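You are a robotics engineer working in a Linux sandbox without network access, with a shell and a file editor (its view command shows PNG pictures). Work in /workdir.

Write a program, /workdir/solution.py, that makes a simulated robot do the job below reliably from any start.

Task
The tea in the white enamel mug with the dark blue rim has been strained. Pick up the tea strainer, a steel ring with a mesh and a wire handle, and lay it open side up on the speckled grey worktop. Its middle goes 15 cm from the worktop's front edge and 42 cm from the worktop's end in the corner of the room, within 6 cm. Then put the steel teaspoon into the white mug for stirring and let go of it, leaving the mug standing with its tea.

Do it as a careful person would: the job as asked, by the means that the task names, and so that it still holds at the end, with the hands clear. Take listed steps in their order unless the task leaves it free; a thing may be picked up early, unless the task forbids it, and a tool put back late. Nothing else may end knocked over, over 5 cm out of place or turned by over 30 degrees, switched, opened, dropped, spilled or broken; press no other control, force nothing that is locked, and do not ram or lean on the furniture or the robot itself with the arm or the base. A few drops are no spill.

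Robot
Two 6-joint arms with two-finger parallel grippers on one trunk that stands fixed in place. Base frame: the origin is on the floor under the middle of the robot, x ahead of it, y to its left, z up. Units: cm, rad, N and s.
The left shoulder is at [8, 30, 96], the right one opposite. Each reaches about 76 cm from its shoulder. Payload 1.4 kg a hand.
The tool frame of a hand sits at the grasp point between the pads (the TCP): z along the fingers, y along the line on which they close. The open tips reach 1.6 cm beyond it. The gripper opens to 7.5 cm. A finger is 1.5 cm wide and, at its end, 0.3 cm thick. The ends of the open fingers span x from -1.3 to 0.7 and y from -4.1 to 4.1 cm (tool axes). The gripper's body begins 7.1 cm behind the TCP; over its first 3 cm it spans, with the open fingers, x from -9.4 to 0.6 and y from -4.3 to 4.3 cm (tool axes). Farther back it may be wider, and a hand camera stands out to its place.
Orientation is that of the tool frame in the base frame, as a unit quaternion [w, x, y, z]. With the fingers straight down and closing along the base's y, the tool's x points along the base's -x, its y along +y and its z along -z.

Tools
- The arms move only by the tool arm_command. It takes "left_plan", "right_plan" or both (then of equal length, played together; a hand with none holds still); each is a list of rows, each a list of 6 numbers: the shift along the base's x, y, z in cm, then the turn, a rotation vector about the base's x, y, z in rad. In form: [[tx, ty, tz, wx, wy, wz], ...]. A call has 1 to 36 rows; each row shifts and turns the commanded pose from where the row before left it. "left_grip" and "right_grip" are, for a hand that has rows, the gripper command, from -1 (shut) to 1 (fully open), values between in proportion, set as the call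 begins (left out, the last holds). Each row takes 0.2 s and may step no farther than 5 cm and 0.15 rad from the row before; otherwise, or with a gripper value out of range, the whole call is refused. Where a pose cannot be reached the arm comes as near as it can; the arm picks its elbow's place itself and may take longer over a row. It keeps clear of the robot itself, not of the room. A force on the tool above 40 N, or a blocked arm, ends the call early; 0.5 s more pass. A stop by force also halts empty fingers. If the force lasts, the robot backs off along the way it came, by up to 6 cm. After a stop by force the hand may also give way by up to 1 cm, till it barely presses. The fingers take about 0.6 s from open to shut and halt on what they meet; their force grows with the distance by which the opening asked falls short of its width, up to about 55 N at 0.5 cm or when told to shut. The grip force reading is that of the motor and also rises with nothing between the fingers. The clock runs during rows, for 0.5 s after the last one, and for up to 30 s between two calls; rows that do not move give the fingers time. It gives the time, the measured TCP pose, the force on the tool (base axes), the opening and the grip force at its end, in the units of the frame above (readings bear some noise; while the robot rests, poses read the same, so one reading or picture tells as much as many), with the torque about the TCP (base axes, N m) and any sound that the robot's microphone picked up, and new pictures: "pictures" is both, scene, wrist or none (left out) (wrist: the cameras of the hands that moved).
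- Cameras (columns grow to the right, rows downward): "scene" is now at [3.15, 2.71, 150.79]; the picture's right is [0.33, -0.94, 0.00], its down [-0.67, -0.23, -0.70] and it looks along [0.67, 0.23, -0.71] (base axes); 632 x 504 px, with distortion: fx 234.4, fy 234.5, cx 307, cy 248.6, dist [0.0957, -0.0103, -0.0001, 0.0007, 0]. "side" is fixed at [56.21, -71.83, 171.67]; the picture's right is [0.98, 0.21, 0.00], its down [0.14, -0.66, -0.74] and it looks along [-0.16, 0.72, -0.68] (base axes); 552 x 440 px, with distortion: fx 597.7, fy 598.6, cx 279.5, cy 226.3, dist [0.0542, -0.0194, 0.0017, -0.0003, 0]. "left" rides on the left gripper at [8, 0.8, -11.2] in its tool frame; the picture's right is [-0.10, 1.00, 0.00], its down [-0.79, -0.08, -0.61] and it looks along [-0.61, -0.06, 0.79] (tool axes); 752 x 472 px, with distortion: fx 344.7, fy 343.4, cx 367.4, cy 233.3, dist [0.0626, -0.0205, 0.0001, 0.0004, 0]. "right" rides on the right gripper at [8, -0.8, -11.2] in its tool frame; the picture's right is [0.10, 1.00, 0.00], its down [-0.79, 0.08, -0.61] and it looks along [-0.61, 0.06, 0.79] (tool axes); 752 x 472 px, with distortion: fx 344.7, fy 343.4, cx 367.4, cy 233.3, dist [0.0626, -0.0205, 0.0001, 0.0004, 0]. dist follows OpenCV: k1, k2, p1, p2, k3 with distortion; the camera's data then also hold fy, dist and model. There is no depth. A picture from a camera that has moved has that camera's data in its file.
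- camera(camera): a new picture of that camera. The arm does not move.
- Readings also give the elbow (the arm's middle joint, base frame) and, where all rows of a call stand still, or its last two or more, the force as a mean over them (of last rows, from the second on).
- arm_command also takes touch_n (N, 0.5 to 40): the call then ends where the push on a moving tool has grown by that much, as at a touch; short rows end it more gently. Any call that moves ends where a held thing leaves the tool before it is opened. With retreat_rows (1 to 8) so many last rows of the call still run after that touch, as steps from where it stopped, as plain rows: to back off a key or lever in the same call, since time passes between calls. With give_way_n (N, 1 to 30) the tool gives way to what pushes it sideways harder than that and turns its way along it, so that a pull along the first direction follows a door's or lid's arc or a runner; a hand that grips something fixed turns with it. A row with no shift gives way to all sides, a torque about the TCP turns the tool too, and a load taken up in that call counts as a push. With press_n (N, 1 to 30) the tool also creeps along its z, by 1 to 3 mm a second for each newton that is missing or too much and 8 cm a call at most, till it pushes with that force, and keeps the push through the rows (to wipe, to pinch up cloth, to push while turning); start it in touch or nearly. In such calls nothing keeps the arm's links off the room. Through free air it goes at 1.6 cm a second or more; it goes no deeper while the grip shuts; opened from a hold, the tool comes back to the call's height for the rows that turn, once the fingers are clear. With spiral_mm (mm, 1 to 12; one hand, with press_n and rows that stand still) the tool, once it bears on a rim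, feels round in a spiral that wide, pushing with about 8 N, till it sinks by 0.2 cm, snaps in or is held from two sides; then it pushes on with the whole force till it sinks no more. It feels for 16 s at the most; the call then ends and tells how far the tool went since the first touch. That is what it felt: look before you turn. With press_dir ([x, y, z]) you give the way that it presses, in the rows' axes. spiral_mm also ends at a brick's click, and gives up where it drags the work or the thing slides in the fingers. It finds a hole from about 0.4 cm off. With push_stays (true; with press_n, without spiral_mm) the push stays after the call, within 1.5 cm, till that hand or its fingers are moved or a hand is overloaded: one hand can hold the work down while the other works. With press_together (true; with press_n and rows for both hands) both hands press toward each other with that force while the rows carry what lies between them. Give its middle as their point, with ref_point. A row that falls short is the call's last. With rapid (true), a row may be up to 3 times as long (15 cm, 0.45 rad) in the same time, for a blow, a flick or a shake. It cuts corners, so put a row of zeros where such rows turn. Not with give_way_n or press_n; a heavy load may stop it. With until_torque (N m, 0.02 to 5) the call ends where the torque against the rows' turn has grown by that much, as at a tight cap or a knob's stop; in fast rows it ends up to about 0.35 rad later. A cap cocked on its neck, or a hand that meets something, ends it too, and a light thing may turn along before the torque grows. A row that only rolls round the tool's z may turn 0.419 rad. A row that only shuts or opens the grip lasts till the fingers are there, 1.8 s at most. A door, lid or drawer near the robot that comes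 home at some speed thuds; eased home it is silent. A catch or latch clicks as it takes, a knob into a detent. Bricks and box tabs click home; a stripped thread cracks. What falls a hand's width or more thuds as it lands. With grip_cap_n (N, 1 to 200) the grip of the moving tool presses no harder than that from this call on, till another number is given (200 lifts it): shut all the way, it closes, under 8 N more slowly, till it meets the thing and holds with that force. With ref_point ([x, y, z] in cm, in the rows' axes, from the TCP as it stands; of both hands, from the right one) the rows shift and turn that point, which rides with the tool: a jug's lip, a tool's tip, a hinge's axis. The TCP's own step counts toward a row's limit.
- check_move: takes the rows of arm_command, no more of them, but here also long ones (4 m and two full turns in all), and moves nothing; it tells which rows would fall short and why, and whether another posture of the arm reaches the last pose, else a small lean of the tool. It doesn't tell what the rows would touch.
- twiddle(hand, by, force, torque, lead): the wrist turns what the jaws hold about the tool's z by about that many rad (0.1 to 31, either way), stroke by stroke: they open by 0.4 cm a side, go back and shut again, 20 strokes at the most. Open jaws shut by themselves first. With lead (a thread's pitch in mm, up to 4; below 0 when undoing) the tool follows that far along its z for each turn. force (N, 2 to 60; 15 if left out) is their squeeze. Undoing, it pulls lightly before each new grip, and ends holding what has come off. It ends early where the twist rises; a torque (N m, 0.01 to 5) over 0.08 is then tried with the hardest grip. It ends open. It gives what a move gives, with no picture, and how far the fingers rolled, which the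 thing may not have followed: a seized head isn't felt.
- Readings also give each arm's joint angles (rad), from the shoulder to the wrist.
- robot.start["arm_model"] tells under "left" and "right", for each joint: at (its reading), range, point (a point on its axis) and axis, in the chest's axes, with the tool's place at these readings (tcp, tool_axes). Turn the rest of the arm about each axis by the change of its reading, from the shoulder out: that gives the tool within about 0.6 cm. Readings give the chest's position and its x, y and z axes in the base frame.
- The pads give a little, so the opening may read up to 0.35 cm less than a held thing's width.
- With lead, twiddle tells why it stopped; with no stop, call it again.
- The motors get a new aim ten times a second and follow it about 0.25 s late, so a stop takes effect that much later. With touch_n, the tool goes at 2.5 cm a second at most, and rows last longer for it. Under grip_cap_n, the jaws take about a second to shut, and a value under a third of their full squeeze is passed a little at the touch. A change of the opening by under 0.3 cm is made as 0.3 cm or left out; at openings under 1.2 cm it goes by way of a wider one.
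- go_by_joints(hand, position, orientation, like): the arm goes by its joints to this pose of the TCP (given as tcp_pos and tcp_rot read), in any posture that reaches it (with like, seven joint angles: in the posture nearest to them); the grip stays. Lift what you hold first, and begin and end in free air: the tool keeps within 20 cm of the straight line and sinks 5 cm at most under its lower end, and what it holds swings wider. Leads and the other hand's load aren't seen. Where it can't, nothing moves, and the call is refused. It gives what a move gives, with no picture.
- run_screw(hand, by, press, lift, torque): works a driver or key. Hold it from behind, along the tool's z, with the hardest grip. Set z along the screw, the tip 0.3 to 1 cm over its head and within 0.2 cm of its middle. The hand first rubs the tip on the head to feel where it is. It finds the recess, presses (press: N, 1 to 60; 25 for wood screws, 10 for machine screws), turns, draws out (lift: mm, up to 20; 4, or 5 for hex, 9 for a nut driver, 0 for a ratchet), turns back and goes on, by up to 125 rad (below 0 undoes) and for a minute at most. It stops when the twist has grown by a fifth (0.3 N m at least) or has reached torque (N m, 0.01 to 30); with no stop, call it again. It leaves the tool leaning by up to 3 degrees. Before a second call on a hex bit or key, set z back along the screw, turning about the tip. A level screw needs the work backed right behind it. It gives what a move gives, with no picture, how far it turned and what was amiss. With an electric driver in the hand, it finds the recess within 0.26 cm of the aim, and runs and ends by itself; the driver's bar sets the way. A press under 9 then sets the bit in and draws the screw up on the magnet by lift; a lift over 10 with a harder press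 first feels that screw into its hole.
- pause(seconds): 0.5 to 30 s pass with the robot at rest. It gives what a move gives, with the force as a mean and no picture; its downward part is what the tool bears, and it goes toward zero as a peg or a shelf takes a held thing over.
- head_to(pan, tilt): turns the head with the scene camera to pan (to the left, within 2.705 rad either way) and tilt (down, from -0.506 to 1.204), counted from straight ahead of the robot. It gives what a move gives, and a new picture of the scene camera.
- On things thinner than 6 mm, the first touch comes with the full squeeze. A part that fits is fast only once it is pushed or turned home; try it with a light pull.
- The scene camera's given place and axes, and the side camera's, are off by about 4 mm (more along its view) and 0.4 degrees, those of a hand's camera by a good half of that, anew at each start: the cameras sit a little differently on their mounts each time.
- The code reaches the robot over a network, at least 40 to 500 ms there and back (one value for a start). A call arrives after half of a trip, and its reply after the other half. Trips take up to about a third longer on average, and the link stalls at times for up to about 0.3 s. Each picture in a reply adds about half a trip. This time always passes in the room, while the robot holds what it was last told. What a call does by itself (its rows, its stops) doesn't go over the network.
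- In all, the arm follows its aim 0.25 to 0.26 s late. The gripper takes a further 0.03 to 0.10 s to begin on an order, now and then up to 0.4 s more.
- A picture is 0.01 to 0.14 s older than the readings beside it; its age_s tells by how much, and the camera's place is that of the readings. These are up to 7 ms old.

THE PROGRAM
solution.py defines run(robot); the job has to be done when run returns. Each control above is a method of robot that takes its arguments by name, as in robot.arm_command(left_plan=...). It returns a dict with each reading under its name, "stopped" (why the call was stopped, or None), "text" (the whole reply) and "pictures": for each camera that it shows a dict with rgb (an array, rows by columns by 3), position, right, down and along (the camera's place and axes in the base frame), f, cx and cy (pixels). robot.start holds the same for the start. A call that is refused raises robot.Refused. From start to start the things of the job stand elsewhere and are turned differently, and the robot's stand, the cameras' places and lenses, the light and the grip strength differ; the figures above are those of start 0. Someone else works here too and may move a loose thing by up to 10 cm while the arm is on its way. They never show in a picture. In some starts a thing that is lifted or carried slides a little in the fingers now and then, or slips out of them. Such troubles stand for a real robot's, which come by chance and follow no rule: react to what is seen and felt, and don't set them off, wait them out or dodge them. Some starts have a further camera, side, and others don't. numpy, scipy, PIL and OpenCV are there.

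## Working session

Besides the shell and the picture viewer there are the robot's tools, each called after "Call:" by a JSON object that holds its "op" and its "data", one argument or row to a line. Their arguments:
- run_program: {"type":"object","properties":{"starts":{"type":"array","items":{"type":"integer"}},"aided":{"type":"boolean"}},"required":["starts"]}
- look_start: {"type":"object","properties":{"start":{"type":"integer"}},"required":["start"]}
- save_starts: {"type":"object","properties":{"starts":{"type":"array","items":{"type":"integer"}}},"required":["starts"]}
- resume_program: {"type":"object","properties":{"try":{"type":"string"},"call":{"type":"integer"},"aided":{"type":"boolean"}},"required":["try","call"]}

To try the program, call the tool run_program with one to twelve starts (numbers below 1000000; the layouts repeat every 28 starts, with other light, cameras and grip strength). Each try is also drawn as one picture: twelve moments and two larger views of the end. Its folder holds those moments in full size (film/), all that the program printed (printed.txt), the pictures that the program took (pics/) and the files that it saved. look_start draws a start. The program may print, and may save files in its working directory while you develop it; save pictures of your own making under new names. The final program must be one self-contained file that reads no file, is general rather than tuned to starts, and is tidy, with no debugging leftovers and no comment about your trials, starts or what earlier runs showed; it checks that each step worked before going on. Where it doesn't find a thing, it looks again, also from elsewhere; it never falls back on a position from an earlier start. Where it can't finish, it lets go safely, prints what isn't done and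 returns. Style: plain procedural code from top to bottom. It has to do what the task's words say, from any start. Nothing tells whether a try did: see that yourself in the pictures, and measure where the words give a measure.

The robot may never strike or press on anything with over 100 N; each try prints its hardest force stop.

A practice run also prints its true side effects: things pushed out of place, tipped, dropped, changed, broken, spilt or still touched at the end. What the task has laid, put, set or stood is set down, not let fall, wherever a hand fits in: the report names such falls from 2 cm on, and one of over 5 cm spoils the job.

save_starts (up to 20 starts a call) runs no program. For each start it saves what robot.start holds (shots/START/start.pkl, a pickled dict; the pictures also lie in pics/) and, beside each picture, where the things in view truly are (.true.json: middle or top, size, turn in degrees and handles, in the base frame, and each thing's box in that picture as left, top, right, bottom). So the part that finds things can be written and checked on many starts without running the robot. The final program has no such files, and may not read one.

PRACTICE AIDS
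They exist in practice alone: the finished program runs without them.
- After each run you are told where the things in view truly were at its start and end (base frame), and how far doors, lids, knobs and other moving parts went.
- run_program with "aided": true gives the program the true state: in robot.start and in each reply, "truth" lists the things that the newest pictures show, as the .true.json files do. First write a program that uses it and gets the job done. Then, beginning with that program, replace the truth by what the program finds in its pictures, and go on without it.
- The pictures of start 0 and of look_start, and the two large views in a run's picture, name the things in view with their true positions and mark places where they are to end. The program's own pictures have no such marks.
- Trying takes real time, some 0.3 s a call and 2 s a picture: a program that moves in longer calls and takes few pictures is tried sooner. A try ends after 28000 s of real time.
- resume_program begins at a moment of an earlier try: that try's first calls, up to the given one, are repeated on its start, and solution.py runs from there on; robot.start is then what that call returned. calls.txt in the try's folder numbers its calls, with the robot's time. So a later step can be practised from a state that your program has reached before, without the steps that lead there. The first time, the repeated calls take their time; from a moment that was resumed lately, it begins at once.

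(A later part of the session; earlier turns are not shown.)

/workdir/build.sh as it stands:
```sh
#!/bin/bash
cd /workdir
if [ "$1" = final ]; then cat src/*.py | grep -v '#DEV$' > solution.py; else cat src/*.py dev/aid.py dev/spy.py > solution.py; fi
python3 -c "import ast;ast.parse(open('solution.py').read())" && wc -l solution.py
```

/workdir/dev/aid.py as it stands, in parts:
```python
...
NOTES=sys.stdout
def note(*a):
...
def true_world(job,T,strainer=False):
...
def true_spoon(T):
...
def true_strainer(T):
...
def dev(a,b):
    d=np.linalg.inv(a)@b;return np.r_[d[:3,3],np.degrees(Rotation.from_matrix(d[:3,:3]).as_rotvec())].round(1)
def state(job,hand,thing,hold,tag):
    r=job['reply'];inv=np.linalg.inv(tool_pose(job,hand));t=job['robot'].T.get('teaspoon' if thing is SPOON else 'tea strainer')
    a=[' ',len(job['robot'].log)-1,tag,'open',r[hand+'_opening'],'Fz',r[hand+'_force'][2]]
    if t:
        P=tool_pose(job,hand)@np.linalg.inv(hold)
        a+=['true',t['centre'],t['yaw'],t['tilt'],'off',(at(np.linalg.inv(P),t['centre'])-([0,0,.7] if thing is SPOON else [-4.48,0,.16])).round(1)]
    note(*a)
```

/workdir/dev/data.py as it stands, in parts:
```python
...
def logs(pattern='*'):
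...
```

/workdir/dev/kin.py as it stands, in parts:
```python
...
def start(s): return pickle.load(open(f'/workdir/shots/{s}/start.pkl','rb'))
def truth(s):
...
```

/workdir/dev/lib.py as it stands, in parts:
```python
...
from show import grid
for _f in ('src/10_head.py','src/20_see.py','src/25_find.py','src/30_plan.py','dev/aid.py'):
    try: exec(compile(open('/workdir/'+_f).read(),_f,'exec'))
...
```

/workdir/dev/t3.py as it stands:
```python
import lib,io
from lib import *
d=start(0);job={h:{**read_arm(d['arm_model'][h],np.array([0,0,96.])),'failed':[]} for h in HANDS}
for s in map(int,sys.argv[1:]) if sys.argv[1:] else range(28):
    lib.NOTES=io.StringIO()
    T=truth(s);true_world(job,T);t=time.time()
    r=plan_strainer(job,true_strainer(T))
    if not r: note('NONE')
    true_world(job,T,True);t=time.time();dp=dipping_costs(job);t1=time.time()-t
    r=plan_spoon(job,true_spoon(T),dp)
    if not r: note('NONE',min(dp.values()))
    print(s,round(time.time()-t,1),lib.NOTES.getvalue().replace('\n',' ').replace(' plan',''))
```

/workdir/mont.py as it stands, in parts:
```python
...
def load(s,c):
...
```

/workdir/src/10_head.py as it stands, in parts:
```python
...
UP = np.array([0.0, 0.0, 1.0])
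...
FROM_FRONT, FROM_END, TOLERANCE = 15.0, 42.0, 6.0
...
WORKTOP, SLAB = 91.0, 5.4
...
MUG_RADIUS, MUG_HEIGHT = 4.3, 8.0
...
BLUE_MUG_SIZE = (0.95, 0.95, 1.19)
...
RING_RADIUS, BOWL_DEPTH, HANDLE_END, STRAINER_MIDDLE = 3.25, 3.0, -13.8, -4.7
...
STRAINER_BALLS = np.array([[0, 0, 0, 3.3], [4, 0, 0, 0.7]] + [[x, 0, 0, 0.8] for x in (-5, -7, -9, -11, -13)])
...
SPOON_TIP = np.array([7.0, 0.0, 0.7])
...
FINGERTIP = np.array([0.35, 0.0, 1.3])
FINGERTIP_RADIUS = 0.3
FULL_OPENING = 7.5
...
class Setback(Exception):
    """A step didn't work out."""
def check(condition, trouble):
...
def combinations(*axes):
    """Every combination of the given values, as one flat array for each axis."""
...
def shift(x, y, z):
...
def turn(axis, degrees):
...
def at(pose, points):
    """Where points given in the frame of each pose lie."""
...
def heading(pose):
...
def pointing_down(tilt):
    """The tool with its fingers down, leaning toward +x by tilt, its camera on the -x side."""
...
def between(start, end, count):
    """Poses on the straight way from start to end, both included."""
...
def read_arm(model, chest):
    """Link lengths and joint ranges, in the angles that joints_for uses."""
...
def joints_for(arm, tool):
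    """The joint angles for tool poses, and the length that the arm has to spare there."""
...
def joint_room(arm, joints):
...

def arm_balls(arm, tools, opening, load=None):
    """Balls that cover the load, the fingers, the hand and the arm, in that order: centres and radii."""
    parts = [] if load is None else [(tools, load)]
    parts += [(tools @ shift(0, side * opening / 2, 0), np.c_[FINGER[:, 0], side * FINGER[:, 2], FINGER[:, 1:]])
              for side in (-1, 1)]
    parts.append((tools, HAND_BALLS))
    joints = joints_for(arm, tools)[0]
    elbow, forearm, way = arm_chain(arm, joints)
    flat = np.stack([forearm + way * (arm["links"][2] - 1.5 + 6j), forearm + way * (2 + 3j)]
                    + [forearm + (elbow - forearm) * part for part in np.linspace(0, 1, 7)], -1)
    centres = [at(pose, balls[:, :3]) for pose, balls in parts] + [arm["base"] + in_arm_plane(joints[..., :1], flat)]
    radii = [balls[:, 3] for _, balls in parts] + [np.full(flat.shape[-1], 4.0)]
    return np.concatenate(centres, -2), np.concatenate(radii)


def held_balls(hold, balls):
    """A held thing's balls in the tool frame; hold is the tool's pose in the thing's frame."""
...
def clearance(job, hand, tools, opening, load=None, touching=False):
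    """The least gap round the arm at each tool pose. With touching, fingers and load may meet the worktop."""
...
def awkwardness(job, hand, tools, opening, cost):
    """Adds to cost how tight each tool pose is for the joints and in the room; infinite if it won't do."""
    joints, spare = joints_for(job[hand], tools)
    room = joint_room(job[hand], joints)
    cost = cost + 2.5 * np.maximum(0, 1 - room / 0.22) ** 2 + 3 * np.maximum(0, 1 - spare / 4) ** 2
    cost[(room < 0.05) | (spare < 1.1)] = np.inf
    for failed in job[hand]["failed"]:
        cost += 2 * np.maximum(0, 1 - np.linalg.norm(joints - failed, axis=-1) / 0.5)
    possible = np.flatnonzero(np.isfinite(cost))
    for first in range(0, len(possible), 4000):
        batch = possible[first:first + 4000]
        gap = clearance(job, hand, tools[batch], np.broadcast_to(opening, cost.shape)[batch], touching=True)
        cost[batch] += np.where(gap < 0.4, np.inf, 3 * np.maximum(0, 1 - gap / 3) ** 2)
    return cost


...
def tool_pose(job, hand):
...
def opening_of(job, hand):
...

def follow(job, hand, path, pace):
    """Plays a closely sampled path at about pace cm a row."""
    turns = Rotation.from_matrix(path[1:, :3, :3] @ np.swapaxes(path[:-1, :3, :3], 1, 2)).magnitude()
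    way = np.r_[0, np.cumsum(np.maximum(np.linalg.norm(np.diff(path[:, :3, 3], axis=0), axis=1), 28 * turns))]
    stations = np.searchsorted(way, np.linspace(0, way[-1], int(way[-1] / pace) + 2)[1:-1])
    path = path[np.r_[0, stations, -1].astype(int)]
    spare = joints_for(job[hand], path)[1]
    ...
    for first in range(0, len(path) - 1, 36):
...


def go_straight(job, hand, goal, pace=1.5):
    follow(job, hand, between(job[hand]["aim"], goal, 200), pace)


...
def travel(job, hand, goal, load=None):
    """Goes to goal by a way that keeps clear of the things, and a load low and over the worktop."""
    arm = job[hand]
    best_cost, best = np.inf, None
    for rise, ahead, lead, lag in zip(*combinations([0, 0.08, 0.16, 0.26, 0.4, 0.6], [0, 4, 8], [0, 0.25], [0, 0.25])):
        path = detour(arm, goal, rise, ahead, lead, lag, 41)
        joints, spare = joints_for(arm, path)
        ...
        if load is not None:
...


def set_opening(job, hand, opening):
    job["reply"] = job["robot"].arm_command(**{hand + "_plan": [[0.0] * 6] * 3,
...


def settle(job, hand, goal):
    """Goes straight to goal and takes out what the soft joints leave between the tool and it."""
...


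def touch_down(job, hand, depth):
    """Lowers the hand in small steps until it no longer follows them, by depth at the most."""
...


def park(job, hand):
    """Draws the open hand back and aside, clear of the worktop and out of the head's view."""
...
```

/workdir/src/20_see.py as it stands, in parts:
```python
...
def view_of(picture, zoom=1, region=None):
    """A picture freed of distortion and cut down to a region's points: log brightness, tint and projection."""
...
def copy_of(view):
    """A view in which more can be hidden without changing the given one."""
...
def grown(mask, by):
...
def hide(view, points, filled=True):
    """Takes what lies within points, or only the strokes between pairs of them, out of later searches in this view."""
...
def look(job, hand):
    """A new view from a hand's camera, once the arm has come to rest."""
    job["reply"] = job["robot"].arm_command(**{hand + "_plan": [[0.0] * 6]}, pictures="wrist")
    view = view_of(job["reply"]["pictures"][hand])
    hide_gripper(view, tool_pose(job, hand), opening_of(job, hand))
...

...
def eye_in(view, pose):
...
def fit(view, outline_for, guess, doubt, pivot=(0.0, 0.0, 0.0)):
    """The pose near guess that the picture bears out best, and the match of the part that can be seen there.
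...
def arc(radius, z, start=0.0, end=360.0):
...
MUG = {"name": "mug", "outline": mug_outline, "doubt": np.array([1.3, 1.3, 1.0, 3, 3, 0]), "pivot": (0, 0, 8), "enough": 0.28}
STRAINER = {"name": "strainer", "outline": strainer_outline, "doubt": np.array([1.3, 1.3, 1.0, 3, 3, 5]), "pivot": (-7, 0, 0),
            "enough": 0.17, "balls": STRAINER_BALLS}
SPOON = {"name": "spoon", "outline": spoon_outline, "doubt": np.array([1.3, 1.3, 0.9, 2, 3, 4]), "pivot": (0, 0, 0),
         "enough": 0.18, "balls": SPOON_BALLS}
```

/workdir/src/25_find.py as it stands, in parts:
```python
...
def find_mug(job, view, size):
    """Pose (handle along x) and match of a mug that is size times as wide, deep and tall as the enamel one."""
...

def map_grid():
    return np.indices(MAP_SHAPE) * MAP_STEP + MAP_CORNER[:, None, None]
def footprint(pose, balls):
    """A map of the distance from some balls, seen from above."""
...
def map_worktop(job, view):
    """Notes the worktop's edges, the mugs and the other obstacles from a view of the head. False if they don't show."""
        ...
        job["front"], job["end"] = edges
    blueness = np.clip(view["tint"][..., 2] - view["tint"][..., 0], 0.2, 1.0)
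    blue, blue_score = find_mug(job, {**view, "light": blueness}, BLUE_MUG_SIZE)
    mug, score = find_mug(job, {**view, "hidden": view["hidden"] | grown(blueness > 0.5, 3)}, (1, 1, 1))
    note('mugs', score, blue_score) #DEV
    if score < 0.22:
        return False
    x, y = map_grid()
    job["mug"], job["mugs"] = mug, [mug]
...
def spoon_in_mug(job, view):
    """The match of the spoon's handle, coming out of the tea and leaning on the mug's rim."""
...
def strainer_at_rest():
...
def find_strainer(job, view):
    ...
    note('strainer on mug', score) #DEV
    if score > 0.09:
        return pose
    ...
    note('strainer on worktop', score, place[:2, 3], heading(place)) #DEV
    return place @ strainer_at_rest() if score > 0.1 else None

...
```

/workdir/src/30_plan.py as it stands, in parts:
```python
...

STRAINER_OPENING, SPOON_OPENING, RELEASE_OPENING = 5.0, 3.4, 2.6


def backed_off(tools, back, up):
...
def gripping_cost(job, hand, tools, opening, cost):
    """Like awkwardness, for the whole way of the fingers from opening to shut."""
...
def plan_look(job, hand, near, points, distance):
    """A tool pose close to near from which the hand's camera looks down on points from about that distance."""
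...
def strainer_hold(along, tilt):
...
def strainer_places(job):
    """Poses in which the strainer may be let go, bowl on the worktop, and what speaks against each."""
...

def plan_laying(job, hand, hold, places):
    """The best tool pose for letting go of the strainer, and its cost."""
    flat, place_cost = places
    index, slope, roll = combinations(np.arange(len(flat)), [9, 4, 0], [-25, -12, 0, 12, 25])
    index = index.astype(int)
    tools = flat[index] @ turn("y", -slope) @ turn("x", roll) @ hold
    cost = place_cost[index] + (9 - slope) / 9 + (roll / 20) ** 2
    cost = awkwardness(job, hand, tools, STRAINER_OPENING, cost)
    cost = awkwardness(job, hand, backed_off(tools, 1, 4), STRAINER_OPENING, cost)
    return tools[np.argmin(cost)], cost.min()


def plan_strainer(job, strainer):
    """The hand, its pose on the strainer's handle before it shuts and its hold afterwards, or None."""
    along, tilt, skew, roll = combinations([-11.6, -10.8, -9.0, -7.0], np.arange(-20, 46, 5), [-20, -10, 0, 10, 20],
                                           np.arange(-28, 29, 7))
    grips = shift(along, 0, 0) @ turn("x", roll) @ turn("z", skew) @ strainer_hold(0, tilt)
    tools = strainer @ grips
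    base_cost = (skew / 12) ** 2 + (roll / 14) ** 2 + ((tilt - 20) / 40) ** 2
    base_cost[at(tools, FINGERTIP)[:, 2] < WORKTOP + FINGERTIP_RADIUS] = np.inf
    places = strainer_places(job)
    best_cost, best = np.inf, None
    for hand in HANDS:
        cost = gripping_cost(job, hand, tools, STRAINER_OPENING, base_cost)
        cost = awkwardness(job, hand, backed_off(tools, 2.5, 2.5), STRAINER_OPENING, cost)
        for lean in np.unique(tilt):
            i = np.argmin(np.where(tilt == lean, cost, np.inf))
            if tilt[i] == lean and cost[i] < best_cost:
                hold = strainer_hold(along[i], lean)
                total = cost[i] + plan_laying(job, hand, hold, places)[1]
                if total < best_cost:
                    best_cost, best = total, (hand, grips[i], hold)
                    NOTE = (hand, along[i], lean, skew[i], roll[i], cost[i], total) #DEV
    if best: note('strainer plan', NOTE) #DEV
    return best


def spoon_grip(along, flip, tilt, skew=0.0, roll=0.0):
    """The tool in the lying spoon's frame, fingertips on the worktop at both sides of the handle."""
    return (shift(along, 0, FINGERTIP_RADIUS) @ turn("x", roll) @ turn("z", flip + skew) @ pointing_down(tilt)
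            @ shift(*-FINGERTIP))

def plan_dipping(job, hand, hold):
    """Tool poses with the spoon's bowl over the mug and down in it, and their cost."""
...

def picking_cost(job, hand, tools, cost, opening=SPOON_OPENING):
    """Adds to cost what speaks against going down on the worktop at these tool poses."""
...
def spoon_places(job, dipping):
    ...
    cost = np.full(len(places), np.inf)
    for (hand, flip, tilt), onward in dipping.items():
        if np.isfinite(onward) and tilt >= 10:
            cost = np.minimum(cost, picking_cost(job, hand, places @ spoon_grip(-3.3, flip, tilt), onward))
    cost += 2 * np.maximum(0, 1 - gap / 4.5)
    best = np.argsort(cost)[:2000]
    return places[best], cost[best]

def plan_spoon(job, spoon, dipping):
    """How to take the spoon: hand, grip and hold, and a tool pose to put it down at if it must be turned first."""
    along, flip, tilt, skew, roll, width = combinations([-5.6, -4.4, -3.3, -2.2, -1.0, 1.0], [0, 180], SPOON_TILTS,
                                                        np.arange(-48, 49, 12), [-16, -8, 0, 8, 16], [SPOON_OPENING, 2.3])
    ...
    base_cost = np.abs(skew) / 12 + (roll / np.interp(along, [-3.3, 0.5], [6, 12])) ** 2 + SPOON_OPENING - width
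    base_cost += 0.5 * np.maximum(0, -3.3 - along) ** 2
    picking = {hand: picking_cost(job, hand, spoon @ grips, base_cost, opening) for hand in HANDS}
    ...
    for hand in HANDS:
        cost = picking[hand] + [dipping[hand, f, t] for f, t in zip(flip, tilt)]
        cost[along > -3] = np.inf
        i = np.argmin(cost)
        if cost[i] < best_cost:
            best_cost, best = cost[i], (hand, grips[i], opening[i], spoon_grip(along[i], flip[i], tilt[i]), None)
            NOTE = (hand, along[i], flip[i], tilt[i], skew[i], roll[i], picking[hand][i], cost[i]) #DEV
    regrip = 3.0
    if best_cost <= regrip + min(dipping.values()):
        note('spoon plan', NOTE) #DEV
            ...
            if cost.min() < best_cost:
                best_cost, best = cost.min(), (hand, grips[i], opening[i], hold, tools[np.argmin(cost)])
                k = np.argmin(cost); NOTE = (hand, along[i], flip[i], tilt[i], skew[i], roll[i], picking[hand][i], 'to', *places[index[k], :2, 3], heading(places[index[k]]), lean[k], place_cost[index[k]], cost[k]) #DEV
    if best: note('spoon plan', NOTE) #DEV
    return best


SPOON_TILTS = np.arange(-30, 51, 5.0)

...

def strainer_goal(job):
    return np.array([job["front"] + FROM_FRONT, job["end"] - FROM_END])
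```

```bash
cd /workdir && cp -r src /tmp/src_v1 && python3 - <<'E'
def sub(p,*pairs):
    s=open(p).read()
    for a,b in pairs:
        assert s.count(a)==1,(p,a,s.count(a))
        s=s.replace(a,b)
    open(p,'w').write(s)
def cut(p,a,b,new):
    s=open(p).read();i=s.index(a);j=s.index(b,i) if b else len(s);open(p,'w').write(s[:i]+new+s[j:])
open('dev/ed.py','w').write('''def sub(p,*pairs):
    s=open(p).read()
    for a,b in pairs:
        assert s.count(a)==1,(p,a,s.count(a))
        s=s.replace(a,b)
    open(p,'w').write(s)
def cut(p,a,b,new):
    s=open(p).read();i=s.index(a);j=s.index(b,i) if b else len(s);open(p,'w').write(s[:i]+new+s[j:])
''')
p='src/10_head.py'
sub(p,('(spare < 1.1)','(spare < 0.7)'),
('''def arm_balls(''','''def within_reach(arm, tool):
    """A tool pose, leaned just as much as it takes for the arm to reach it."""
    x, y, z = combinations(*[np.arange(-12, 12.1, 1.5)] * 3)
    tools = tool @ turn("x", x) @ turn("y", y) @ turn("z", z)
    joints, spare = joints_for(arm, tools)
    lean = np.where((spare > 0.4) & (joint_room(arm, joints) > 0.015), x * x + 0.4 * y * y + z * z, np.inf)
    check(np.isfinite(lean.min()), "a pose is out of reach")
    return tools[np.argmin(lean)]


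def arm_balls('''),
('''    arm = job[hand]
    best_cost, best = np.inf, None
''','''    arm = job[hand]
    goal = within_reach(arm, goal)
    best_cost, best = np.inf, None
'''),
('between(job[hand]["aim"], goal, 200)','between(job[hand]["aim"], within_reach(job[hand], goal), 200)'))
cut(p,'def follow(','def go_straight','''def command(job, hand, path, **options):
    """Plays the poses of a path as rows, and keeps track of the pose that the arm is told to hold."""
    turns = Rotation.from_matrix(path[1:, :3, :3] @ np.swapaxes(path[:-1, :3, :3], 1, 2)).as_rotvec()
    rows = np.c_[np.diff(path[:, :3, 3], axis=0), turns].tolist()
    reply = job["reply"] = job["robot"].arm_command(**{hand + "_plan": rows}, **options)
    aim = job[hand]["aim"] = tool_pose(job, hand)
    check(not reply["stopped"], reply["stopped"])
    if "out of reach" not in reply["text"]:
        aim[:] = path[-1]
    elif "short by 0.0 cm" in reply["text"]:
        aim[:, 3] = path[-1, :, 3]


def hold_still(job, hand, rows, **options):
    command(job, hand, np.array([job[hand]["aim"]] * (rows + 1)), **options)


def follow(job, hand, path, pace):
    """Plays a closely sampled path at about pace cm a row."""
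    turns = Rotation.from_matrix(path[1:, :3, :3] @ np.swapaxes(path[:-1, :3, :3], 1, 2)).magnitude()
    way = np.r_[0, np.cumsum(np.maximum(np.linalg.norm(np.diff(path[:, :3, 3], axis=0), axis=1), 28 * turns))]
    stations = np.searchsorted(way, np.linspace(0, way[-1], int(way[-1] / pace) + 2)[1:-1])
    path = path[np.r_[0, stations, -1].astype(int)]
    for first in range(0, len(path) - 1, 36):
        command(job, hand, path[first:first + 37])
        short = job[hand]["aim"][:3] - path[first:first + 37][-1, :3]
        check(np.abs(short).max() < 0.15, f"the {hand} arm falls short of its way")


''')
cut(p,'def set_opening(','def settle','''def set_opening(job, hand, opening, force=200.0):
    hold_still(job, hand, 3 if force == 200 else 8, **{hand + "_grip": 2 * opening / FULL_OPENING - 1}, grip_cap_n=force)


''')
cut(p,'def touch_down(','def park','''def touch_down(job, hand, depth, push=-np.inf):
    """Lowers the hand in small steps until it no longer follows them and bears push, by depth at the most."""
    heights = [tool_pose(job, hand)[2, 3]]
    F = [job["reply"][hand + "_force"][2]] #DEV
    for _ in range(round(depth / 0.4)):
        go_straight(job, hand, shift(0, 0, -0.4) @ job[hand]["aim"])
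        heights.append(tool_pose(job, hand)[2, 3])
        F.append(job["reply"][hand + "_force"][2]) #DEV
        if len(heights) > 3 and heights[-4] - heights[-1] < 0.5 and job["reply"][hand + "_force"][2] > push:
            break
    note('  touch', -np.diff(heights), F, 'lag', heights[-1] - job[hand]["aim"][2, 3]) #DEV


''')

p='src/20_see.py'
sub(p,('''    job["reply"] = job["robot"].arm_command(**{hand + "_plan": [[0.0] * 6]}, pictures="wrist")
''','''    hold_still(job, hand, 1, pictures="wrist")
'''),('[1.3, 1.3, 0.9, 2, 3, 4]','[1.3, 1.3, 0.6, 4, 3, 4]'))

p='src/25_find.py'
sub(p,('''def map_grid():''','''def blueness(view):
    return np.clip(view["tint"][..., 2] - view["tint"][..., 0], 0.2, 1.0)


def find_enamel_mug(job, view):
    mug, score = find_mug(job, {**view, "hidden": view["hidden"] | grown(blueness(view) > 0.5, 3)}, (1, 1, 1))
    note('mug', score) #DEV
    return mug if score > 0.22 else None


def map_grid():'''),
('''    blueness = np.clip(view["tint"][..., 2] - view["tint"][..., 0], 0.2, 1.0)
    blue, blue_score = find_mug(job, {**view, "light": blueness}, BLUE_MUG_SIZE)
    mug, score = find_mug(job, {**view, "hidden": view["hidden"] | grown(blueness > 0.5, 3)}, (1, 1, 1))
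    note('mugs', score, blue_score) #DEV
    if score < 0.22:
        return False
''','''    mug = find_enamel_mug(job, view)
    if mug is None:
        return False
    blue, blue_score = find_mug(job, {**view, "light": blueness(view)}, BLUE_MUG_SIZE)
'''),('if score > 0.09:','if score > 0.14:'),('if score > 0.1 else None','if score > 0.16 else None'))

p='src/30_plan.py'
cut(p,'def plan_laying(','def spoon_grip','''def plan_laying(job, hand, hold, places):
    """The best tool pose for letting go of the strainer, and its cost."""
    flat, place_cost = places
    index, slope, roll = combinations(np.arange(len(flat)), [9, 4, 0], [-40, -25, -12, 0, 12, 25, 40])
    index = index.astype(int)
    tools = flat[index] @ turn("y", -slope) @ turn("x", roll) @ hold
    lower_tip = at(tools, FINGERTIP)[:, 2] - STRAINER_OPENING / 2 * np.abs(tools[:, 2, 1])
    cost = place_cost[index] + (9 - slope) / 9 + (roll / 20) ** 2 + 2 * np.maximum(0, WORKTOP - lower_tip)
    cost = awkwardness(job, hand, tools, STRAINER_OPENING, cost)
    cost = awkwardness(job, hand, backed_off(tools, 1, 4), STRAINER_OPENING, cost)
    return tools[np.argmin(cost)], cost.min()


def plan_strainer(job, strainer):
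    """The hand, its pose on the strainer's handle before it shuts and its hold afterwards."""
    along, tilt, skew, roll = combinations([-11.6, -10.8, -9.0, -7.0], np.arange(-20, 46, 5), [-20, -10, 0, 10, 20],
                                           np.arange(-28, 29, 4))
    grips = shift(along, 0, 0) @ turn("x", roll) @ turn("z", skew) @ strainer_hold(0, tilt)
    tools = strainer @ grips
    base_cost = np.abs(skew) / 3 + (roll / 13) ** 2 + ((tilt - 20) / 40) ** 2
    base_cost[at(tools, FINGERTIP)[:, 2] < WORKTOP + FINGERTIP_RADIUS] = np.inf
    places = strainer_places(job)
    best_cost, best = np.inf, None
    for hand in HANDS:
        cost = gripping_cost(job, hand, tools, STRAINER_OPENING, base_cost)
        cost = awkwardness(job, hand, backed_off(tools, 2.5, 2.5), STRAINER_OPENING, cost)
        for lean in np.unique(tilt):
            i = np.argmin(np.where(tilt == lean, cost, np.inf))
            if tilt[i] == lean and cost[i] < best_cost:
                hold = turn("x", roll[i]) @ strainer_hold(along[i], lean)
                total = cost[i] + plan_laying(job, hand, hold, places)[1]
                if total < best_cost:
                    best_cost, best = total, (hand, grips[i], hold)
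                    NOTE = (hand, along[i], lean, skew[i], roll[i], cost[i], total) #DEV
    check(best, "no grip on the strainer is within reach")
    note('strainer plan', NOTE) #DEV
    return best


''')
cut(p,'def plan_dipping(','def picking_cost','''def spoon_hold(spoon, tool):
    """How the fingers hold the lying spoon once they have shut on it at this tool pose."""
    local = np.linalg.inv(spoon) @ tool
    tilt = np.degrees(np.arctan2(-tool[2, 0], -tool[2, 2]))
    return spoon_grip(at(local, FINGERTIP)[0], 180.0 * (local[1, 1] < 0), tilt)


def plan_dipping(job, hand, hold):
    """Tool poses with the spoon's bowl over the mug and down in it, and their cost."""
    azimuth, slope, spin, height = combinations(np.arange(0, 360, 15), [52, 58, 66, 76, 88], np.arange(0, 360, 15),
                                                [0.8, 1.6, 2.4, 3.2])
    attitude = turn("z", azimuth) @ turn("y", slope) @ turn("x", spin) @ shift(*-SPOON_TIP) @ hold
    ahead = at(turn("z", azimuth), [1, 0, 0]).T / np.tan(np.radians(slope))
    x, y = job["mug"][:2, 3]
    inside = shift(x + 3.0 * ahead[0], y + 3.0 * ahead[1], WORKTOP + height) @ attitude
    over = shift(x + 0.5 * ahead[0], y + 0.5 * ahead[1], WORKTOP + MUG_HEIGHT + 2.5) @ attitude
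    cost = awkwardness(job, hand, inside, RELEASE_OPENING, np.abs(slope - 64) / 15 + 2 * (height - 0.8))
    cost = awkwardness(job, hand, over, 1.0, cost)
    cost = awkwardness(job, hand, backed_off(inside, 4, 1), RELEASE_OPENING, cost)
    best = np.argmin(cost)
    job['dip'] = (azimuth[best], slope[best], spin[best], height[best], cost[best]) #DEV
    return over[best], inside[best], cost[best]


def dipping_costs(job):
    """For each hand and way of holding the spoon (along, flip, tilt) that gets it into the mug, the cost of that."""
    costs = {(hand, along, flip, tilt): plan_dipping(job, hand, spoon_grip(along, flip, tilt))[2]
             + ((tilt - 30) / 50) ** 2 + flip / 360
             for hand in HANDS for along in (-3.8, -2.8) for flip in (0, 180) for tilt in SPOON_TILTS}
    return {way: cost for way, cost in costs.items() if np.isfinite(cost)}


''')
sub(p,('''    for (hand, flip, tilt), onward in dipping.items():
        if np.isfinite(onward) and tilt >= 10:
            cost = np.minimum(cost, picking_cost(job, hand, places @ spoon_grip(-3.3, flip, tilt), onward))
''','''    for (hand, *way), onward in sorted(dipping.items(), key=lambda item: item[1]):
        worth_it = np.where(onward < np.minimum(cost, cost.min(initial=np.inf) + 6), onward, np.inf)
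        cost = np.minimum(cost, picking_cost(job, hand, places @ spoon_grip(*way), worth_it))
'''),
('''def plan_spoon(job, spoon, dipping):
    """How to take the spoon: hand, grip and hold, and a tool pose to put it down at if it must be turned first."""
''','''def plan_spoon(job, spoon, regrip):
    """How to take the spoon: hand, grip and opening, and a tool pose to put it down at if it must be turned first.

    regrip is the cost of taking it twice.
    """
    dipping = dipping_costs(job)
'''),('[-5.6, -4.4, -3.3, -2.2, -1.0, 1.0]','[-5.0, -3.8, -2.8, -1.2, 0.6]'),
('0.5 * np.maximum(0, -3.3 - along) ** 2','0.6 * np.maximum(0, -2.8 - along) ** 2'),
('''        cost = picking[hand] + [dipping[hand, f, t] for f, t in zip(flip, tilt)]
        cost[along > -3] = np.inf
''','''        cost = picking[hand] + [dipping.get((hand, *way), np.inf) for way in zip(along, flip, tilt)]
'''),
('(hand, grips[i], opening[i], spoon_grip(along[i], flip[i], tilt[i]), None)','(hand, grips[i], opening[i], None)'),
('''    regrip = 3.0
    if best_cost <= regrip + min(dipping.values()):''','''    if best_cost < regrip + min(dipping.values(), default=np.inf):'''),
('(hand, grips[i], opening[i], hold, tools[np.argmin(cost)])','(hand, grips[i], opening[i], tools[np.argmin(cost)])'),
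("    if best: note('spoon plan', NOTE) #DEV\n","    check(best, \"no grip on the spoon is within reach\")\n    note('spoon plan', NOTE) #DEV\n"),
('RELEASE_OPENING = 5.0, 3.4, 2.6\n','RELEASE_OPENING = 5.0, 3.4, 2.6\nSPOON_TILTS = [-30, -20, -10, 0, 10, 15, 20, 25, 30, 35, 40, 45, 50]\n'))
cut(p,'SPOON_TILTS = np.arange','def strainer_goal','')
E
cat > src/40_flow.py <<'E'


# ---------------------------------------------------------------- looking around

HEAD_POSES = [(0.15, 0.85), (0.45, 0.75), (-0.1, 0.95)]
SAG = 0.5  # how much lower than it reads a hand hangs


def head_view(job, pan, tilt):
    if job["head"] != (pan, tilt):
        job["robot"].head_to(pan=pan, tilt=tilt)
        job["head"] = (pan, tilt)
    region = np.stack(combinations([22, 100], [-50, 90], [WORKTOP - 6, WORKTOP + 9]), -1)
    job["robot"].tag = job["robot"].tag or 'survey' #DEV
    return view_of(job["robot"].camera(camera="scene")["pictures"]["scene"], 2, region)


def head_views(job):
    """Views of the head, turned one way after another, with the arms out of the way. Each renews the map."""
    for hand in HANDS:
        park(job, hand)
    for pan, tilt in HEAD_POSES:
        view = head_view(job, pan, tilt)
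        if map_worktop(job, view):
            yield view


def survey(job):
    view = next(head_views(job), None)
    check(view, "the worktop and the enamel mug don't show")
    return view


def recognise(view, thing, guess, share=1.0):
    """A thing's pose in a hand's view; the guess is off by about that share of the usual doubt."""
    doubt = thing["doubt"] * np.repeat([share, np.sqrt(share)], 3)
    pose, score = fit(view, thing["outline"], guess, doubt, thing["pivot"])
    note('  see', thing['name'], share, 'score', score, 'moved', dev(guess @ shift(*thing['pivot']), pose @ shift(*thing['pivot']))) #DEV
    check(score > thing["enough"], f"the {thing['name']} isn't where it was expected")
    return pose


def look_from(job, hand, near, points, distance):
    """A view of points from a hand close to the tool pose near, with the other hand out of the way."""
    park(job, HANDS[1 - HANDS.index(hand)])
    travel(job, hand, plan_look(job, hand, near, points, distance))
    job["robot"].tag = 'wide' if distance < 25 else 'overlook' #DEV
    return look(job, hand)


def hand_views(job, first):
    """Views of the mug and its surroundings from one hand after the other, set true by where the mug is in them."""
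    for aside in (0, 8, -8):
        for hand in sorted(HANDS, key=lambda name: name != first):
            x, y, _ = job["mug"][:3, 3] - job[hand]["base"]
            spot = shift(*job["mug"][:3, 3]) @ turn("z", np.degrees(np.arctan2(y, x))) @ shift(0, aside, 0)
            points = np.r_[at(job["mug"], np.r_[arc(2, MUG_HEIGHT), arc(5, MUG_HEIGHT)]), at(spot, arc(10, MUG_HEIGHT))]
            view = look_from(job, hand, spot @ shift(-10, 0, 16) @ pointing_down(10.0), points, 27.0)
            error = recognise(view, MUG, job["mug"], 1.3) @ np.linalg.inv(job["mug"])
            yield {**copy_of(view), "matrix": view["matrix"] @ error, "eye": eye_in(view, error)}


def nearer_hand(job):
    return "left" if job["expected"][1] > 0 else "right"


def locate(job, thing, find, *sources):
    """A thing's pose from the first view of these sources that shows it."""
    for views in sources:
        for view in views:
            pose = find(job, view)
            if pose is not None:
                return pose
    job["ruled out"] = []
    raise Setback(f"the {thing['name']} doesn't show in any picture")


def inspect(job, hand, thing, pose, near):
    """Brings the hand's camera over a thing and gives the thing's pose as this hand sees it."""
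    view = look_from(job, hand, near, at(pose, thing["outline"](80 * UP)[:, 0]), 20.0)
    if pose[2, 3] > WORKTOP + MUG_HEIGHT - 1:
        return recognise(view, thing, recognise(view, MUG, job["mug"]) @ np.linalg.inv(job["mug"]) @ pose, 0.4)
    return recognise(view, thing, shift(0, 0, SAG) @ pose)


# ---------------------------------------------------------------- taking things and putting them down

def aimed(planned, seen, grip):
    """The tool's pose for a grip on a thing that is seen a little off its planned place and heading."""
    tool = turn("z", heading(seen) - heading(planned)) @ planned @ grip
    tool[:3, 3] = at(seen, grip[:3, 3])
    return tool


def close_in(job, hand, thing, pose, grip, opening):
    """Brings the open fingers to just short of their grip, looking on the way. Gives the thing's pose as last seen."""
    job["ruled out"].append(at(pose, thing["balls"][0, :3]))
    seen = inspect(job, hand, thing, pose, backed_off(pose @ grip, 2.5, 2.5))
    job["ruled out"], job["expected"] = [], pose[:2, 3]
    job[hand]["failed"].append(joints_for(job[hand], pose @ grip)[0])
    hover = backed_off(aimed(pose, seen, grip), 2.5, 2.5)
    if clearance(job, hand, hover, FULL_OPENING, touching=True) < 2:
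        set_opening(job, hand, opening)
    travel(job, hand, hover)
    job["robot"].tag = 'hover' #DEV
    seen = recognise(look(job, hand), thing, seen, 0.55)
    set_opening(job, hand, opening)
    return seen


def as_obstacle(pose, balls):
    return [(at(pose, part[:, :3])[:, 2].max() + 1 - WORKTOP, footprint(pose, part)) for part in (balls[:3], balls[3:])]


def note_grip(job, hand, thing, pose, seen, hold):
    """Notes the hand's load, where it can be let go, and how far the hand's readings lie from what the head sees."""
    error = at(seen, hold[:3, 3]) - at(pose, hold[:3, 3])
    error[:2] *= min(0.9, 2.0 / (0.01 + np.hypot(*error[:2])))
    job[hand].update(load=held_balls(hold, thing["balls"]), rest=tool_pose(job, hand), error=shift(*error))
    note('  error', error) #DEV
    job['hold'] = (thing, hold); state(job, hand, 'shut') #DEV


def holding(job, hand):
    return job[hand]["load"] is not None and opening_of(job, hand) > 0.01


def lift(job, hand):
    go_straight(job, hand, backed_off(job[hand]["rest"], 0.5, 3.0), 1.0)
    state(job, hand, 'lifted') #DEV
    check(holding(job, hand), f"the {hand} hand has lost its load")
    job[hand]["failed"] = []


def let_go(job, hand, opening, back, up):
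    state(job, hand, 'down') #DEV
    set_opening(job, hand, opening)
    job[hand]["load"], job["expected"] = None, tool_pose(job, hand)[:2, 3]
    go_straight(job, hand, backed_off(job[hand]["aim"], back, up), 1.0)
    state(job, hand, 'free') #DEV


def put_down(job, hand, tool, opening):
    """Carries the load to a tool pose, feels for the worktop and lets go."""
    tool = job[hand]["error"] @ tool
    travel(job, hand, backed_off(tool, 0, 3.5), job[hand]["load"])
    state(job, hand, 'over') #DEV
    check(holding(job, hand), f"the {hand} hand has lost its load")
    job[hand]["rest"] = tool
    go_straight(job, hand, backed_off(tool, 0, 1.4), 0.8)
    touch_down(job, hand, 3.2)
    let_go(job, hand, opening, 1.5, 4.5)


def recover(job):
    """After a setback, puts back what a hand still holds, and opens a hand that has lost its load."""
    for hand in HANDS:
        arm = job[hand]
        if holding(job, hand) and np.linalg.norm(tool_pose(job, hand)[:3, 3] - arm["rest"][:3, 3]) > 1:
            travel(job, hand, backed_off(arm["rest"], 0.5, 3.0), arm["load"])
            go_straight(job, hand, arm["rest"], 0.8)
        if arm["load"] is not None:
            let_go(job, hand, min(opening_of(job, hand) + 2.2, FULL_OPENING), 2.5, 3.5)


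# ---------------------------------------------------------------- the strainer

def take_strainer(job):
    """Picks the strainer up by its handle. Gives the hand and its hold."""
    survey(job)
    job["loose"] = [(MUG_HEIGHT + 4, footprint(job["mug"], np.array([[0, 0, 0, 9.0]])))]
    strainer = locate(job, STRAINER, find_strainer, hand_views(job, nearer_hand(job)))
    job["loose"] = []
    note('  strainer off', dev(true_strainer(job['robot'].T), strainer) if job['robot'].T else '') #DEV
    hand, grip, hold = plan_strainer(job, strainer)
    job["loose"] = as_obstacle(strainer, STRAINER_BALLS)
    seen = close_in(job, hand, STRAINER, strainer, grip, STRAINER_OPENING)
    settle(job, hand, aimed(strainer, seen, grip))
    job["robot"].tag = 'at' #DEV
    seen = recognise(look(job, hand), STRAINER, seen, 0.25)
    set_opening(job, hand, 0, 14.0)  # a hard squeeze would snap the flat handle on edge
    width = opening_of(job, hand)
    if width < 0.6:
        roll = np.degrees(np.arcsin(hold[2, 1]))
        hold = turn("x", np.copysign(90, seen[:3, 2] @ tool_pose(job, hand)[:3, 1]) - roll) @ hold
    note_grip(job, hand, STRAINER, strainer, seen, hold)
    check(0.05 < width < 2.2, "the fingers haven't got the strainer by its handle")
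    lift(job, hand)
    job["loose"] = []
    return hand, hold


def lay_strainer(job):
    hand, hold = take_strainer(job)
    place, cost = plan_laying(job, hand, hold, strainer_places(job))
    check(np.isfinite(cost), "the strainer can't be laid down in this grip")
    put_down(job, hand, place, STRAINER_OPENING)

    released, error = place @ np.linalg.inv(hold), job[hand]["error"]
    laid = shift(*released[:2, 3], WORKTOP) @ turn("z", heading(released)) @ strainer_at_rest()
    job["loose"] = as_obstacle(laid, STRAINER_BALLS)
    seen = inspect(job, hand, STRAINER, shift(0, 0, -SAG) @ error @ laid, job[hand]["aim"])
    laid = shift(*(seen - error)[:2, 3], WORKTOP) @ turn("z", heading(seen)) @ strainer_at_rest()
    off = np.linalg.norm(at(laid, [STRAINER_MIDDLE, 0, 0])[:2] - strainer_goal(job))
    note('laid off goal', off, at(laid, [STRAINER_MIDDLE, 0, 0])[:2], heading(laid)) #DEV
    check(off < TOLERANCE - 1, f"the strainer lies {off:.1f} cm from its place")
    job["laid"], job["loose"], job["expected"] = laid, as_obstacle(laid, STRAINER_BALLS), job["mug"][:2, 3]


# ---------------------------------------------------------------- the spoon

def straddle(job, hand, spoon, seen, grip):
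    """Sets the fingertips on the worktop at both sides of the handle. Gives the spoon's pose as felt and seen there."""
    along = at(grip, FINGERTIP)[0]
    close_up = {**SPOON, "doubt": np.array([1.0, 0.4, 0.1, 4, 3, 3]), "pivot": (along, 0, 0), "enough": 0.12}
    for height, leeway in ((2.0, 0.7), (1.2, 1.0), (1.2, 1.6)):
        settle(job, hand, backed_off(aimed(spoon, seen, grip), 0, height))
        go_straight(job, hand, shift(0, 0, -0.6) @ job[hand]["aim"], 0.6)
        touch_down(job, hand, height + 2.4, 5.0)
        tool = tool_pose(job, hand)
        tip = at(tool, FINGERTIP)
        raised = FINGERTIP_RADIUS + 0.1 + opening_of(job, hand) / 2 * abs(tool[2, 1])
        job["robot"].tag = 'at' #DEV
        seen = recognise(look(job, hand), close_up, shift(*tip) @ turn("z", heading(seen)) @ shift(-along, 0, -raised))
        miss = at(np.linalg.inv(seen), tip)[:2] - [along, 0]
        note('  miss', miss, 'over worktop', tip[2] - raised - WORKTOP) #DEV
        if np.abs(miss).max() < leeway:
            return seen
        go_straight(job, hand, backed_off(tool, 0, 1.5))
    raise Setback("the fingers don't get to the spoon's handle")


def take_spoon(job):
    """Picks the spoon up. Gives the hand, its hold and, if the spoon must be turned first, where to put it down."""
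    spoon = locate(job, SPOON, find_spoon, head_views(job), hand_views(job, nearer_hand(job)))
    hand, grip, opening, put = plan_spoon(job, spoon, 3.0 + 3.0 * job["turned"])
    seen = straddle(job, hand, spoon, close_in(job, hand, SPOON, spoon, grip, opening), grip)
    set_opening(job, hand, 1.6)
    go_straight(job, hand, shift(0, 0, -0.1 - opening / 2 * abs(grip[2, 1])) @ job[hand]["aim"])
    hold = spoon_hold(seen, tool_pose(job, hand))
    set_opening(job, hand, 0)
    note_grip(job, hand, SPOON, spoon, seen, hold)
    check(0.01 < opening_of(job, hand) < 0.95, "the fingers haven't got the spoon by its handle")
    if put is None and opening_of(job, hand) < 0.3:
        job["on edge"] += 1
        check(job["on edge"] > 2, "the spoon has turned on edge in the fingers")
    lift(job, hand)
    return hand, hold, put


def stand_spoon(job):
    hand, hold, put = take_spoon(job)
    while put is not None:
        put_down(job, hand, put, SPOON_OPENING)
        job["turned"] += 1
        check(job["turned"] < 5, "the spoon still lies awkwardly")
        hand, hold, put = take_spoon(job)

    over, inside, cost = plan_dipping(job, hand, hold)
    note('  dip', job['dip'], 'hold', at(hold, FINGERTIP)[0]) #DEV
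    check(np.isfinite(cost), "the spoon can't be brought into the mug in this grip")
    travel(job, hand, job[hand]["error"] @ over, job[hand]["load"])
    settle(job, hand, job[hand]["error"] @ over)
    job["robot"].tag = 'over'; look(job, hand); job["robot"].tag = 'over' #DEV
    check_mug(job, hand)
    state(job, hand, 'over') #DEV
    check(holding(job, hand), f"the {hand} hand has lost its load")
    go_straight(job, hand, job[hand]["error"] @ inside, 1.0)
    let_go(job, hand, RELEASE_OPENING, 4.0, 1.0)
    go_straight(job, hand, backed_off(job[hand]["aim"], 0, 3))
    check(spoon_stands(job, hand), "the spoon doesn't show in the mug")


def check_mug(job, hand):
    """Makes sure, past the arm, that the mug doesn't stand somewhere else by now."""
    view = head_view(job, *job["head"])
    cube = np.stack(combinations([-1, 1], [-1, 1], [-1, 1]), -1)
    for centre, radius in zip(*arm_balls(job[hand], tool_pose(job, hand), 1.0)):
        hide(view, centre + radius * cube)
    mug = find_enamel_mug(job, view)
    check(mug is None or np.linalg.norm(mug[:3, 3] - job["mug"][:3, 3]) < 1.8, "the mug has been moved")


def spoon_stands(job, hand):
    """Whether the mug stands with the spoon in it."""
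    others = job["loose"]
    job["loose"] = others + [(MUG_HEIGHT + 4, footprint(job["mug"], np.array([[0, 0, 0, 6.5]])))]
    survey(job)
    for _, view in zip(HANDS, hand_views(job, hand)):
        score = spoon_in_mug(job, view)
        note('spoon in mug', score) #DEV
        if score > 0.2:
            return True
    job["loose"] = others
    return False


# ---------------------------------------------------------------- the job

def keep_trying(job, step, times):
    """Repeats a step, from a new look each time, until it has worked. False if it doesn't."""
    for _ in range(times):
        try:
            recover(job)
            step(job)
            return True
        except (Setback, job["robot"].Refused) as trouble:
            print("Setback:", trouble)
            note('SETBACK', len(job['robot'].log) - 1, trouble) #DEV
    return False


def park_both(job):
    for hand in HANDS:
        park(job, hand)


def run(robot):
    job = {"robot": robot, "reply": robot.start, "head": None, "ruled out": [], "loose": [], "laid": None, "turned": 0, "on edge": 0}
    for hand in HANDS:
        tool, view = tool_pose(job, hand), view_of(robot.start["pictures"][hand])
        job[hand] = read_arm(robot.start["arm_model"][hand], np.array(robot.start["chest position"]))
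        job[hand].update(aim=tool, load=None, failed=[], sight={"matrix": view["matrix"] @ tool, "eye": eye_in(view, tool),
                                                     "hidden": view["hidden"]})
    if not keep_trying(job, lay_strainer, 8):
        print("Not done: the strainer isn't in its place, and the spoon isn't in the mug.")
    elif not keep_trying(job, stand_spoon, 10):
        print("Not done: the spoon isn't in the mug.")
    if not keep_trying(job, park_both, 3):
        print("Not done: the hands aren't clear.")
E
python3 - <<'E'
import sys;sys.path.insert(0,'dev')
from ed import *
cut('dev/aid.py','def state(',None,'''def state(job,hand,tag):
    thing,hold=job['hold']
    r=job['reply'];T=job['robot'].T;t=T.get('teaspoon' if thing is SPOON else 'tea strainer')
    a=[' ',len(job['robot'].log)-1,tag,'open',r[hand+'_opening'],'Fz',r[hand+'_force'][2]]
    if t:
        P=tool_pose(job,hand)@np.linalg.inv(hold)
        a+=['true',t['centre'],t['yaw'],t['tilt'],'off',(t['centre']-at(np.linalg.inv(job[hand]['error'])@P,[0,0,.7] if thing is SPOON else [-4.48,0,.16])).round(1)]
        if thing is SPOON and t['centre'][2]>96:
            d=np.array(t['centre'])-t['handles'][0];tip=t['centre']+7*d/np.linalg.norm(d)
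            m=T['enamel mug'];y=np.radians(m['yaw']);m=np.array([m['centre'][0]-1.6*np.cos(y),m['centre'][1]-1.6*np.sin(y),WORKTOP])
            a+=['TIP',(tip-m).round(1),'err',(tip-m-(at(np.linalg.inv(job[hand]['error'])@P,SPOON_TIP)-job['mug'][:3,3])).round(1)]
    note(*a)
''')
open('dev/t3.py','w').write('''import lib,io
from lib import *
d=start(0);job={h:{**read_arm(d['arm_model'][h],np.array([0,0,96.])),'failed':[]} for h in HANDS}
for s in map(int,sys.argv[1:]) if sys.argv[1:] else range(28):
    lib.NOTES=io.StringIO()
    T=truth(s);true_world(job,T);t=time.time()
    try:
        plan_strainer(job,true_strainer(T));t1=time.time()-t
        true_world(job,T,True);t=time.time()
        plan_spoon(job,true_spoon(T),3.)
    except Setback as e: note(e)
    print(s,round(t1,1),round(time.time()-t,1),lib.NOTES.getvalue().replace('\\n',' ').replace(' plan',''))
''')
E
./build.sh; python3 dev/t3.py 0 2 5 7 10 11 12 13 14 17 21 22 24 25 26
```

```text
1396 solution.py
0 1.3 5.9 strainer [left -11.6 25 0 0 0.55 1.13] spoon [right -3.8 0 30 0 0 0.6 1.22] 
2 0.9 7.8 strainer [left -11.6 25 0 0 0.58 0.77] spoon [right 0.6 180 40 0 8 1.23 to 49.9 -14 -165 0 1.55 5.78] 
5 0.9 7.0 strainer [left -11.6 30 0 4 0.76 2.62] spoon [right -2.8 180 35 0 0 0.19 to 41.9 -14 -90 0 2.97 6.16] 
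7 1.1 7.9 strainer [left -11.6 30 0 4 0.78 0.99] spoon [right -2.8 180 40 0 0 0.56 to 43.9 -8 -75 0 2.43 6.02] 
10 1.2 7.9 strainer [left -11.6 30 0 4 0.76 1.02] spoon [right 0.6 180 35 0 0 0.02 to 43.9 -8 -60 15 2.15 5.35] 
11 1.1 8.1 strainer [left -11.6 30 0 4 0.76 1.02] spoon [right 0.6 180 40 0 8 1.34 to 41.9 -14 -90 0 3.21 7.55] 
12 1.3 6.9 strainer [left -11.6 30 0 4 0.76 2.46] spoon [right -3.8 0 40 0 0 1.27 1.99] 
13 1.2 8.9 strainer [left -11.6 25 0 0 0.55 2.2] spoon [right -3.8 180 20 0 0 3.64 5.38] 
14 0.6 7.4 strainer [left -11.6 35 0 16 2.46 3.01] spoon [right -2.8 180 35 0 -8 3.02 7.32] 
17 0.6 5.5 strainer [left -11.6 45 0 24 5.16 5.94] spoon [right 0.6 180 35 0 -8 2.2 to 58.9 -8 -60 45 4.84 13.15] 
21 1.6 7.5 strainer [left -11.6 40 0 8 1.44 1.77] spoon [right -3.8 0 40 -24 0 3.47 5.19] 
22 0.6 6.9 strainer [left -11.6 40 0 16 2.59 3.14] spoon [right -2.8 180 -30 -12 0 1.34 3.98] 
24 0.6 7.0 strainer [left -11.6 40 0 16 2.61 3.16] spoon [right -2.8 180 40 0 0 1.43 7.49] 
25 1.4 7.8 strainer [left -11.6 25 0 4 0.72 1.79] spoon [right -2.8 180 30 0 -8 2.32 7.48] 
26 1.3 7.3 strainer [left -11.6 30 0 4 0.76 1.86] spoon [right -3.8 180 40 48 -8 9.37 to 41.9 4 -90 15 3.15 15.72] 
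```

```bash
cd /workdir && python3 - <<'E'
import sys;sys.path.insert(0,'dev')
from ed import *
sub('src/30_plan.py',('''    cost += 2 * np.maximum(0, 1 - gap / 4.5)
''','''    cost += 2 * np.maximum(0, 1 - gap / 4.5) + 0.3 * np.maximum(0, job["front"] + 8 - places[:, 0, 3])
'''))
p='src/40_flow.py'
cut(p,'def stand_spoon(','# ---------------------------------------------------------------- the job','''def check_mug(job, hand):
    """Makes sure, looking past the arm, that the mug doesn't stand somewhere else by now."""
    view = head_view(job, *job["head"])
    cube = np.stack(combinations([-1, 1], [-1, 1], [-1, 1]), -1)
    for centre, radius in zip(*arm_balls(job[hand], tool_pose(job, hand), 1.0)):
        hide(view, centre + radius * cube)
    mug = find_enamel_mug(job, view)
    check(mug is None or np.linalg.norm(mug[:3, 3] - job["mug"][:3, 3]) < 1.8, "the mug has been moved")


def dip_spoon(job):
    """Takes the spoon, turning it on the worktop first if need be, lowers it into the mug and lets go."""
    job["loose"] = as_obstacle(job["laid"], STRAINER_BALLS)
    hand, hold, put = take_spoon(job)
    while put is not None:
        put_down(job, hand, put, SPOON_OPENING)
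        job["turned"] += 1
        check(job["turned"] < 5, "the spoon still lies awkwardly")
        hand, hold, put = take_spoon(job)

    over, inside, cost = plan_dipping(job, hand, hold)
    note('  dip', job['dip'], 'hold', at(hold, FINGERTIP)[0]) #DEV
    check(np.isfinite(cost), "the spoon can't be brought into the mug in this grip")
    travel(job, hand, job[hand]["error"] @ over, job[hand]["load"])
    settle(job, hand, job[hand]["error"] @ over)
    job["robot"].tag = 'over'; look(job, hand); job["robot"].tag = 'over' #DEV
    check_mug(job, hand)
    state(job, hand, 'over') #DEV
    check(holding(job, hand), f"the {hand} hand has lost its load")
    job["dipped by"] = hand
    go_straight(job, hand, job[hand]["error"] @ inside, 1.0)
    let_go(job, hand, RELEASE_OPENING, 4.0, 1.0)
    go_straight(job, hand, backed_off(job[hand]["aim"], 0, 3))


def stand_spoon(job):
    if not job["dipped by"]:
        dip_spoon(job)
    job["loose"] = as_obstacle(job["laid"], STRAINER_BALLS) + above_mug(job, 6.5)
    survey(job)
    for _, view in zip(HANDS, hand_views(job, job["dipped by"])):
        score = spoon_in_mug(job, view)
        note('spoon in mug', score) #DEV
        if score > 0.2:
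            return
    job["dipped by"] = None
    raise Setback("the spoon doesn't show in the mug")


''')
sub(p,('''    job["loose"] = [(MUG_HEIGHT + 4, footprint(job["mug"], np.array([[0, 0, 0, 9.0]])))]
''','''    job["loose"] = above_mug(job, 9.0)
'''),('''def note_grip(''','''def above_mug(job, radius):
    """The room that a thing on or in the mug may take up, as an obstacle."""
    return [(MUG_HEIGHT + 4, footprint(job["mug"], np.array([[0, 0, 0, radius]])))]


def note_grip('''),('"laid": None, "turned": 0, "on edge": 0}','"laid": None,\n           "turned": 0, "on edge": 0, "dipped by": None}'))
E
./build.sh; cat > dev/res.py <<'E'
from data import *
import os
for name,L in logs(sys.argv[1]):
    run,st=name.split(':');d=f'/workdir/runs/{int(run):03d}_start{st}/'
    txt=open(d+'notes.txt').read()
    g=lambda p:' '.join(re.findall(p,txt))
    print(name,'t',L[-1][1]['time'],'| onmug',g(r'strainer on mug (\S+)'),'| laid',g(r'laid off goal (\S+)'),'| shut',g(r'shut open (\S+)'),'| miss',g(r'miss \[(\S+)'),'| over',g(r'over open.*(TIP.*)'),'| in',g(r'down open.*TIP (\[[^]]*\])'),'| seen',g(r'spoon in mug (\S+)'))
E
```

```text
1404 solution.py
```

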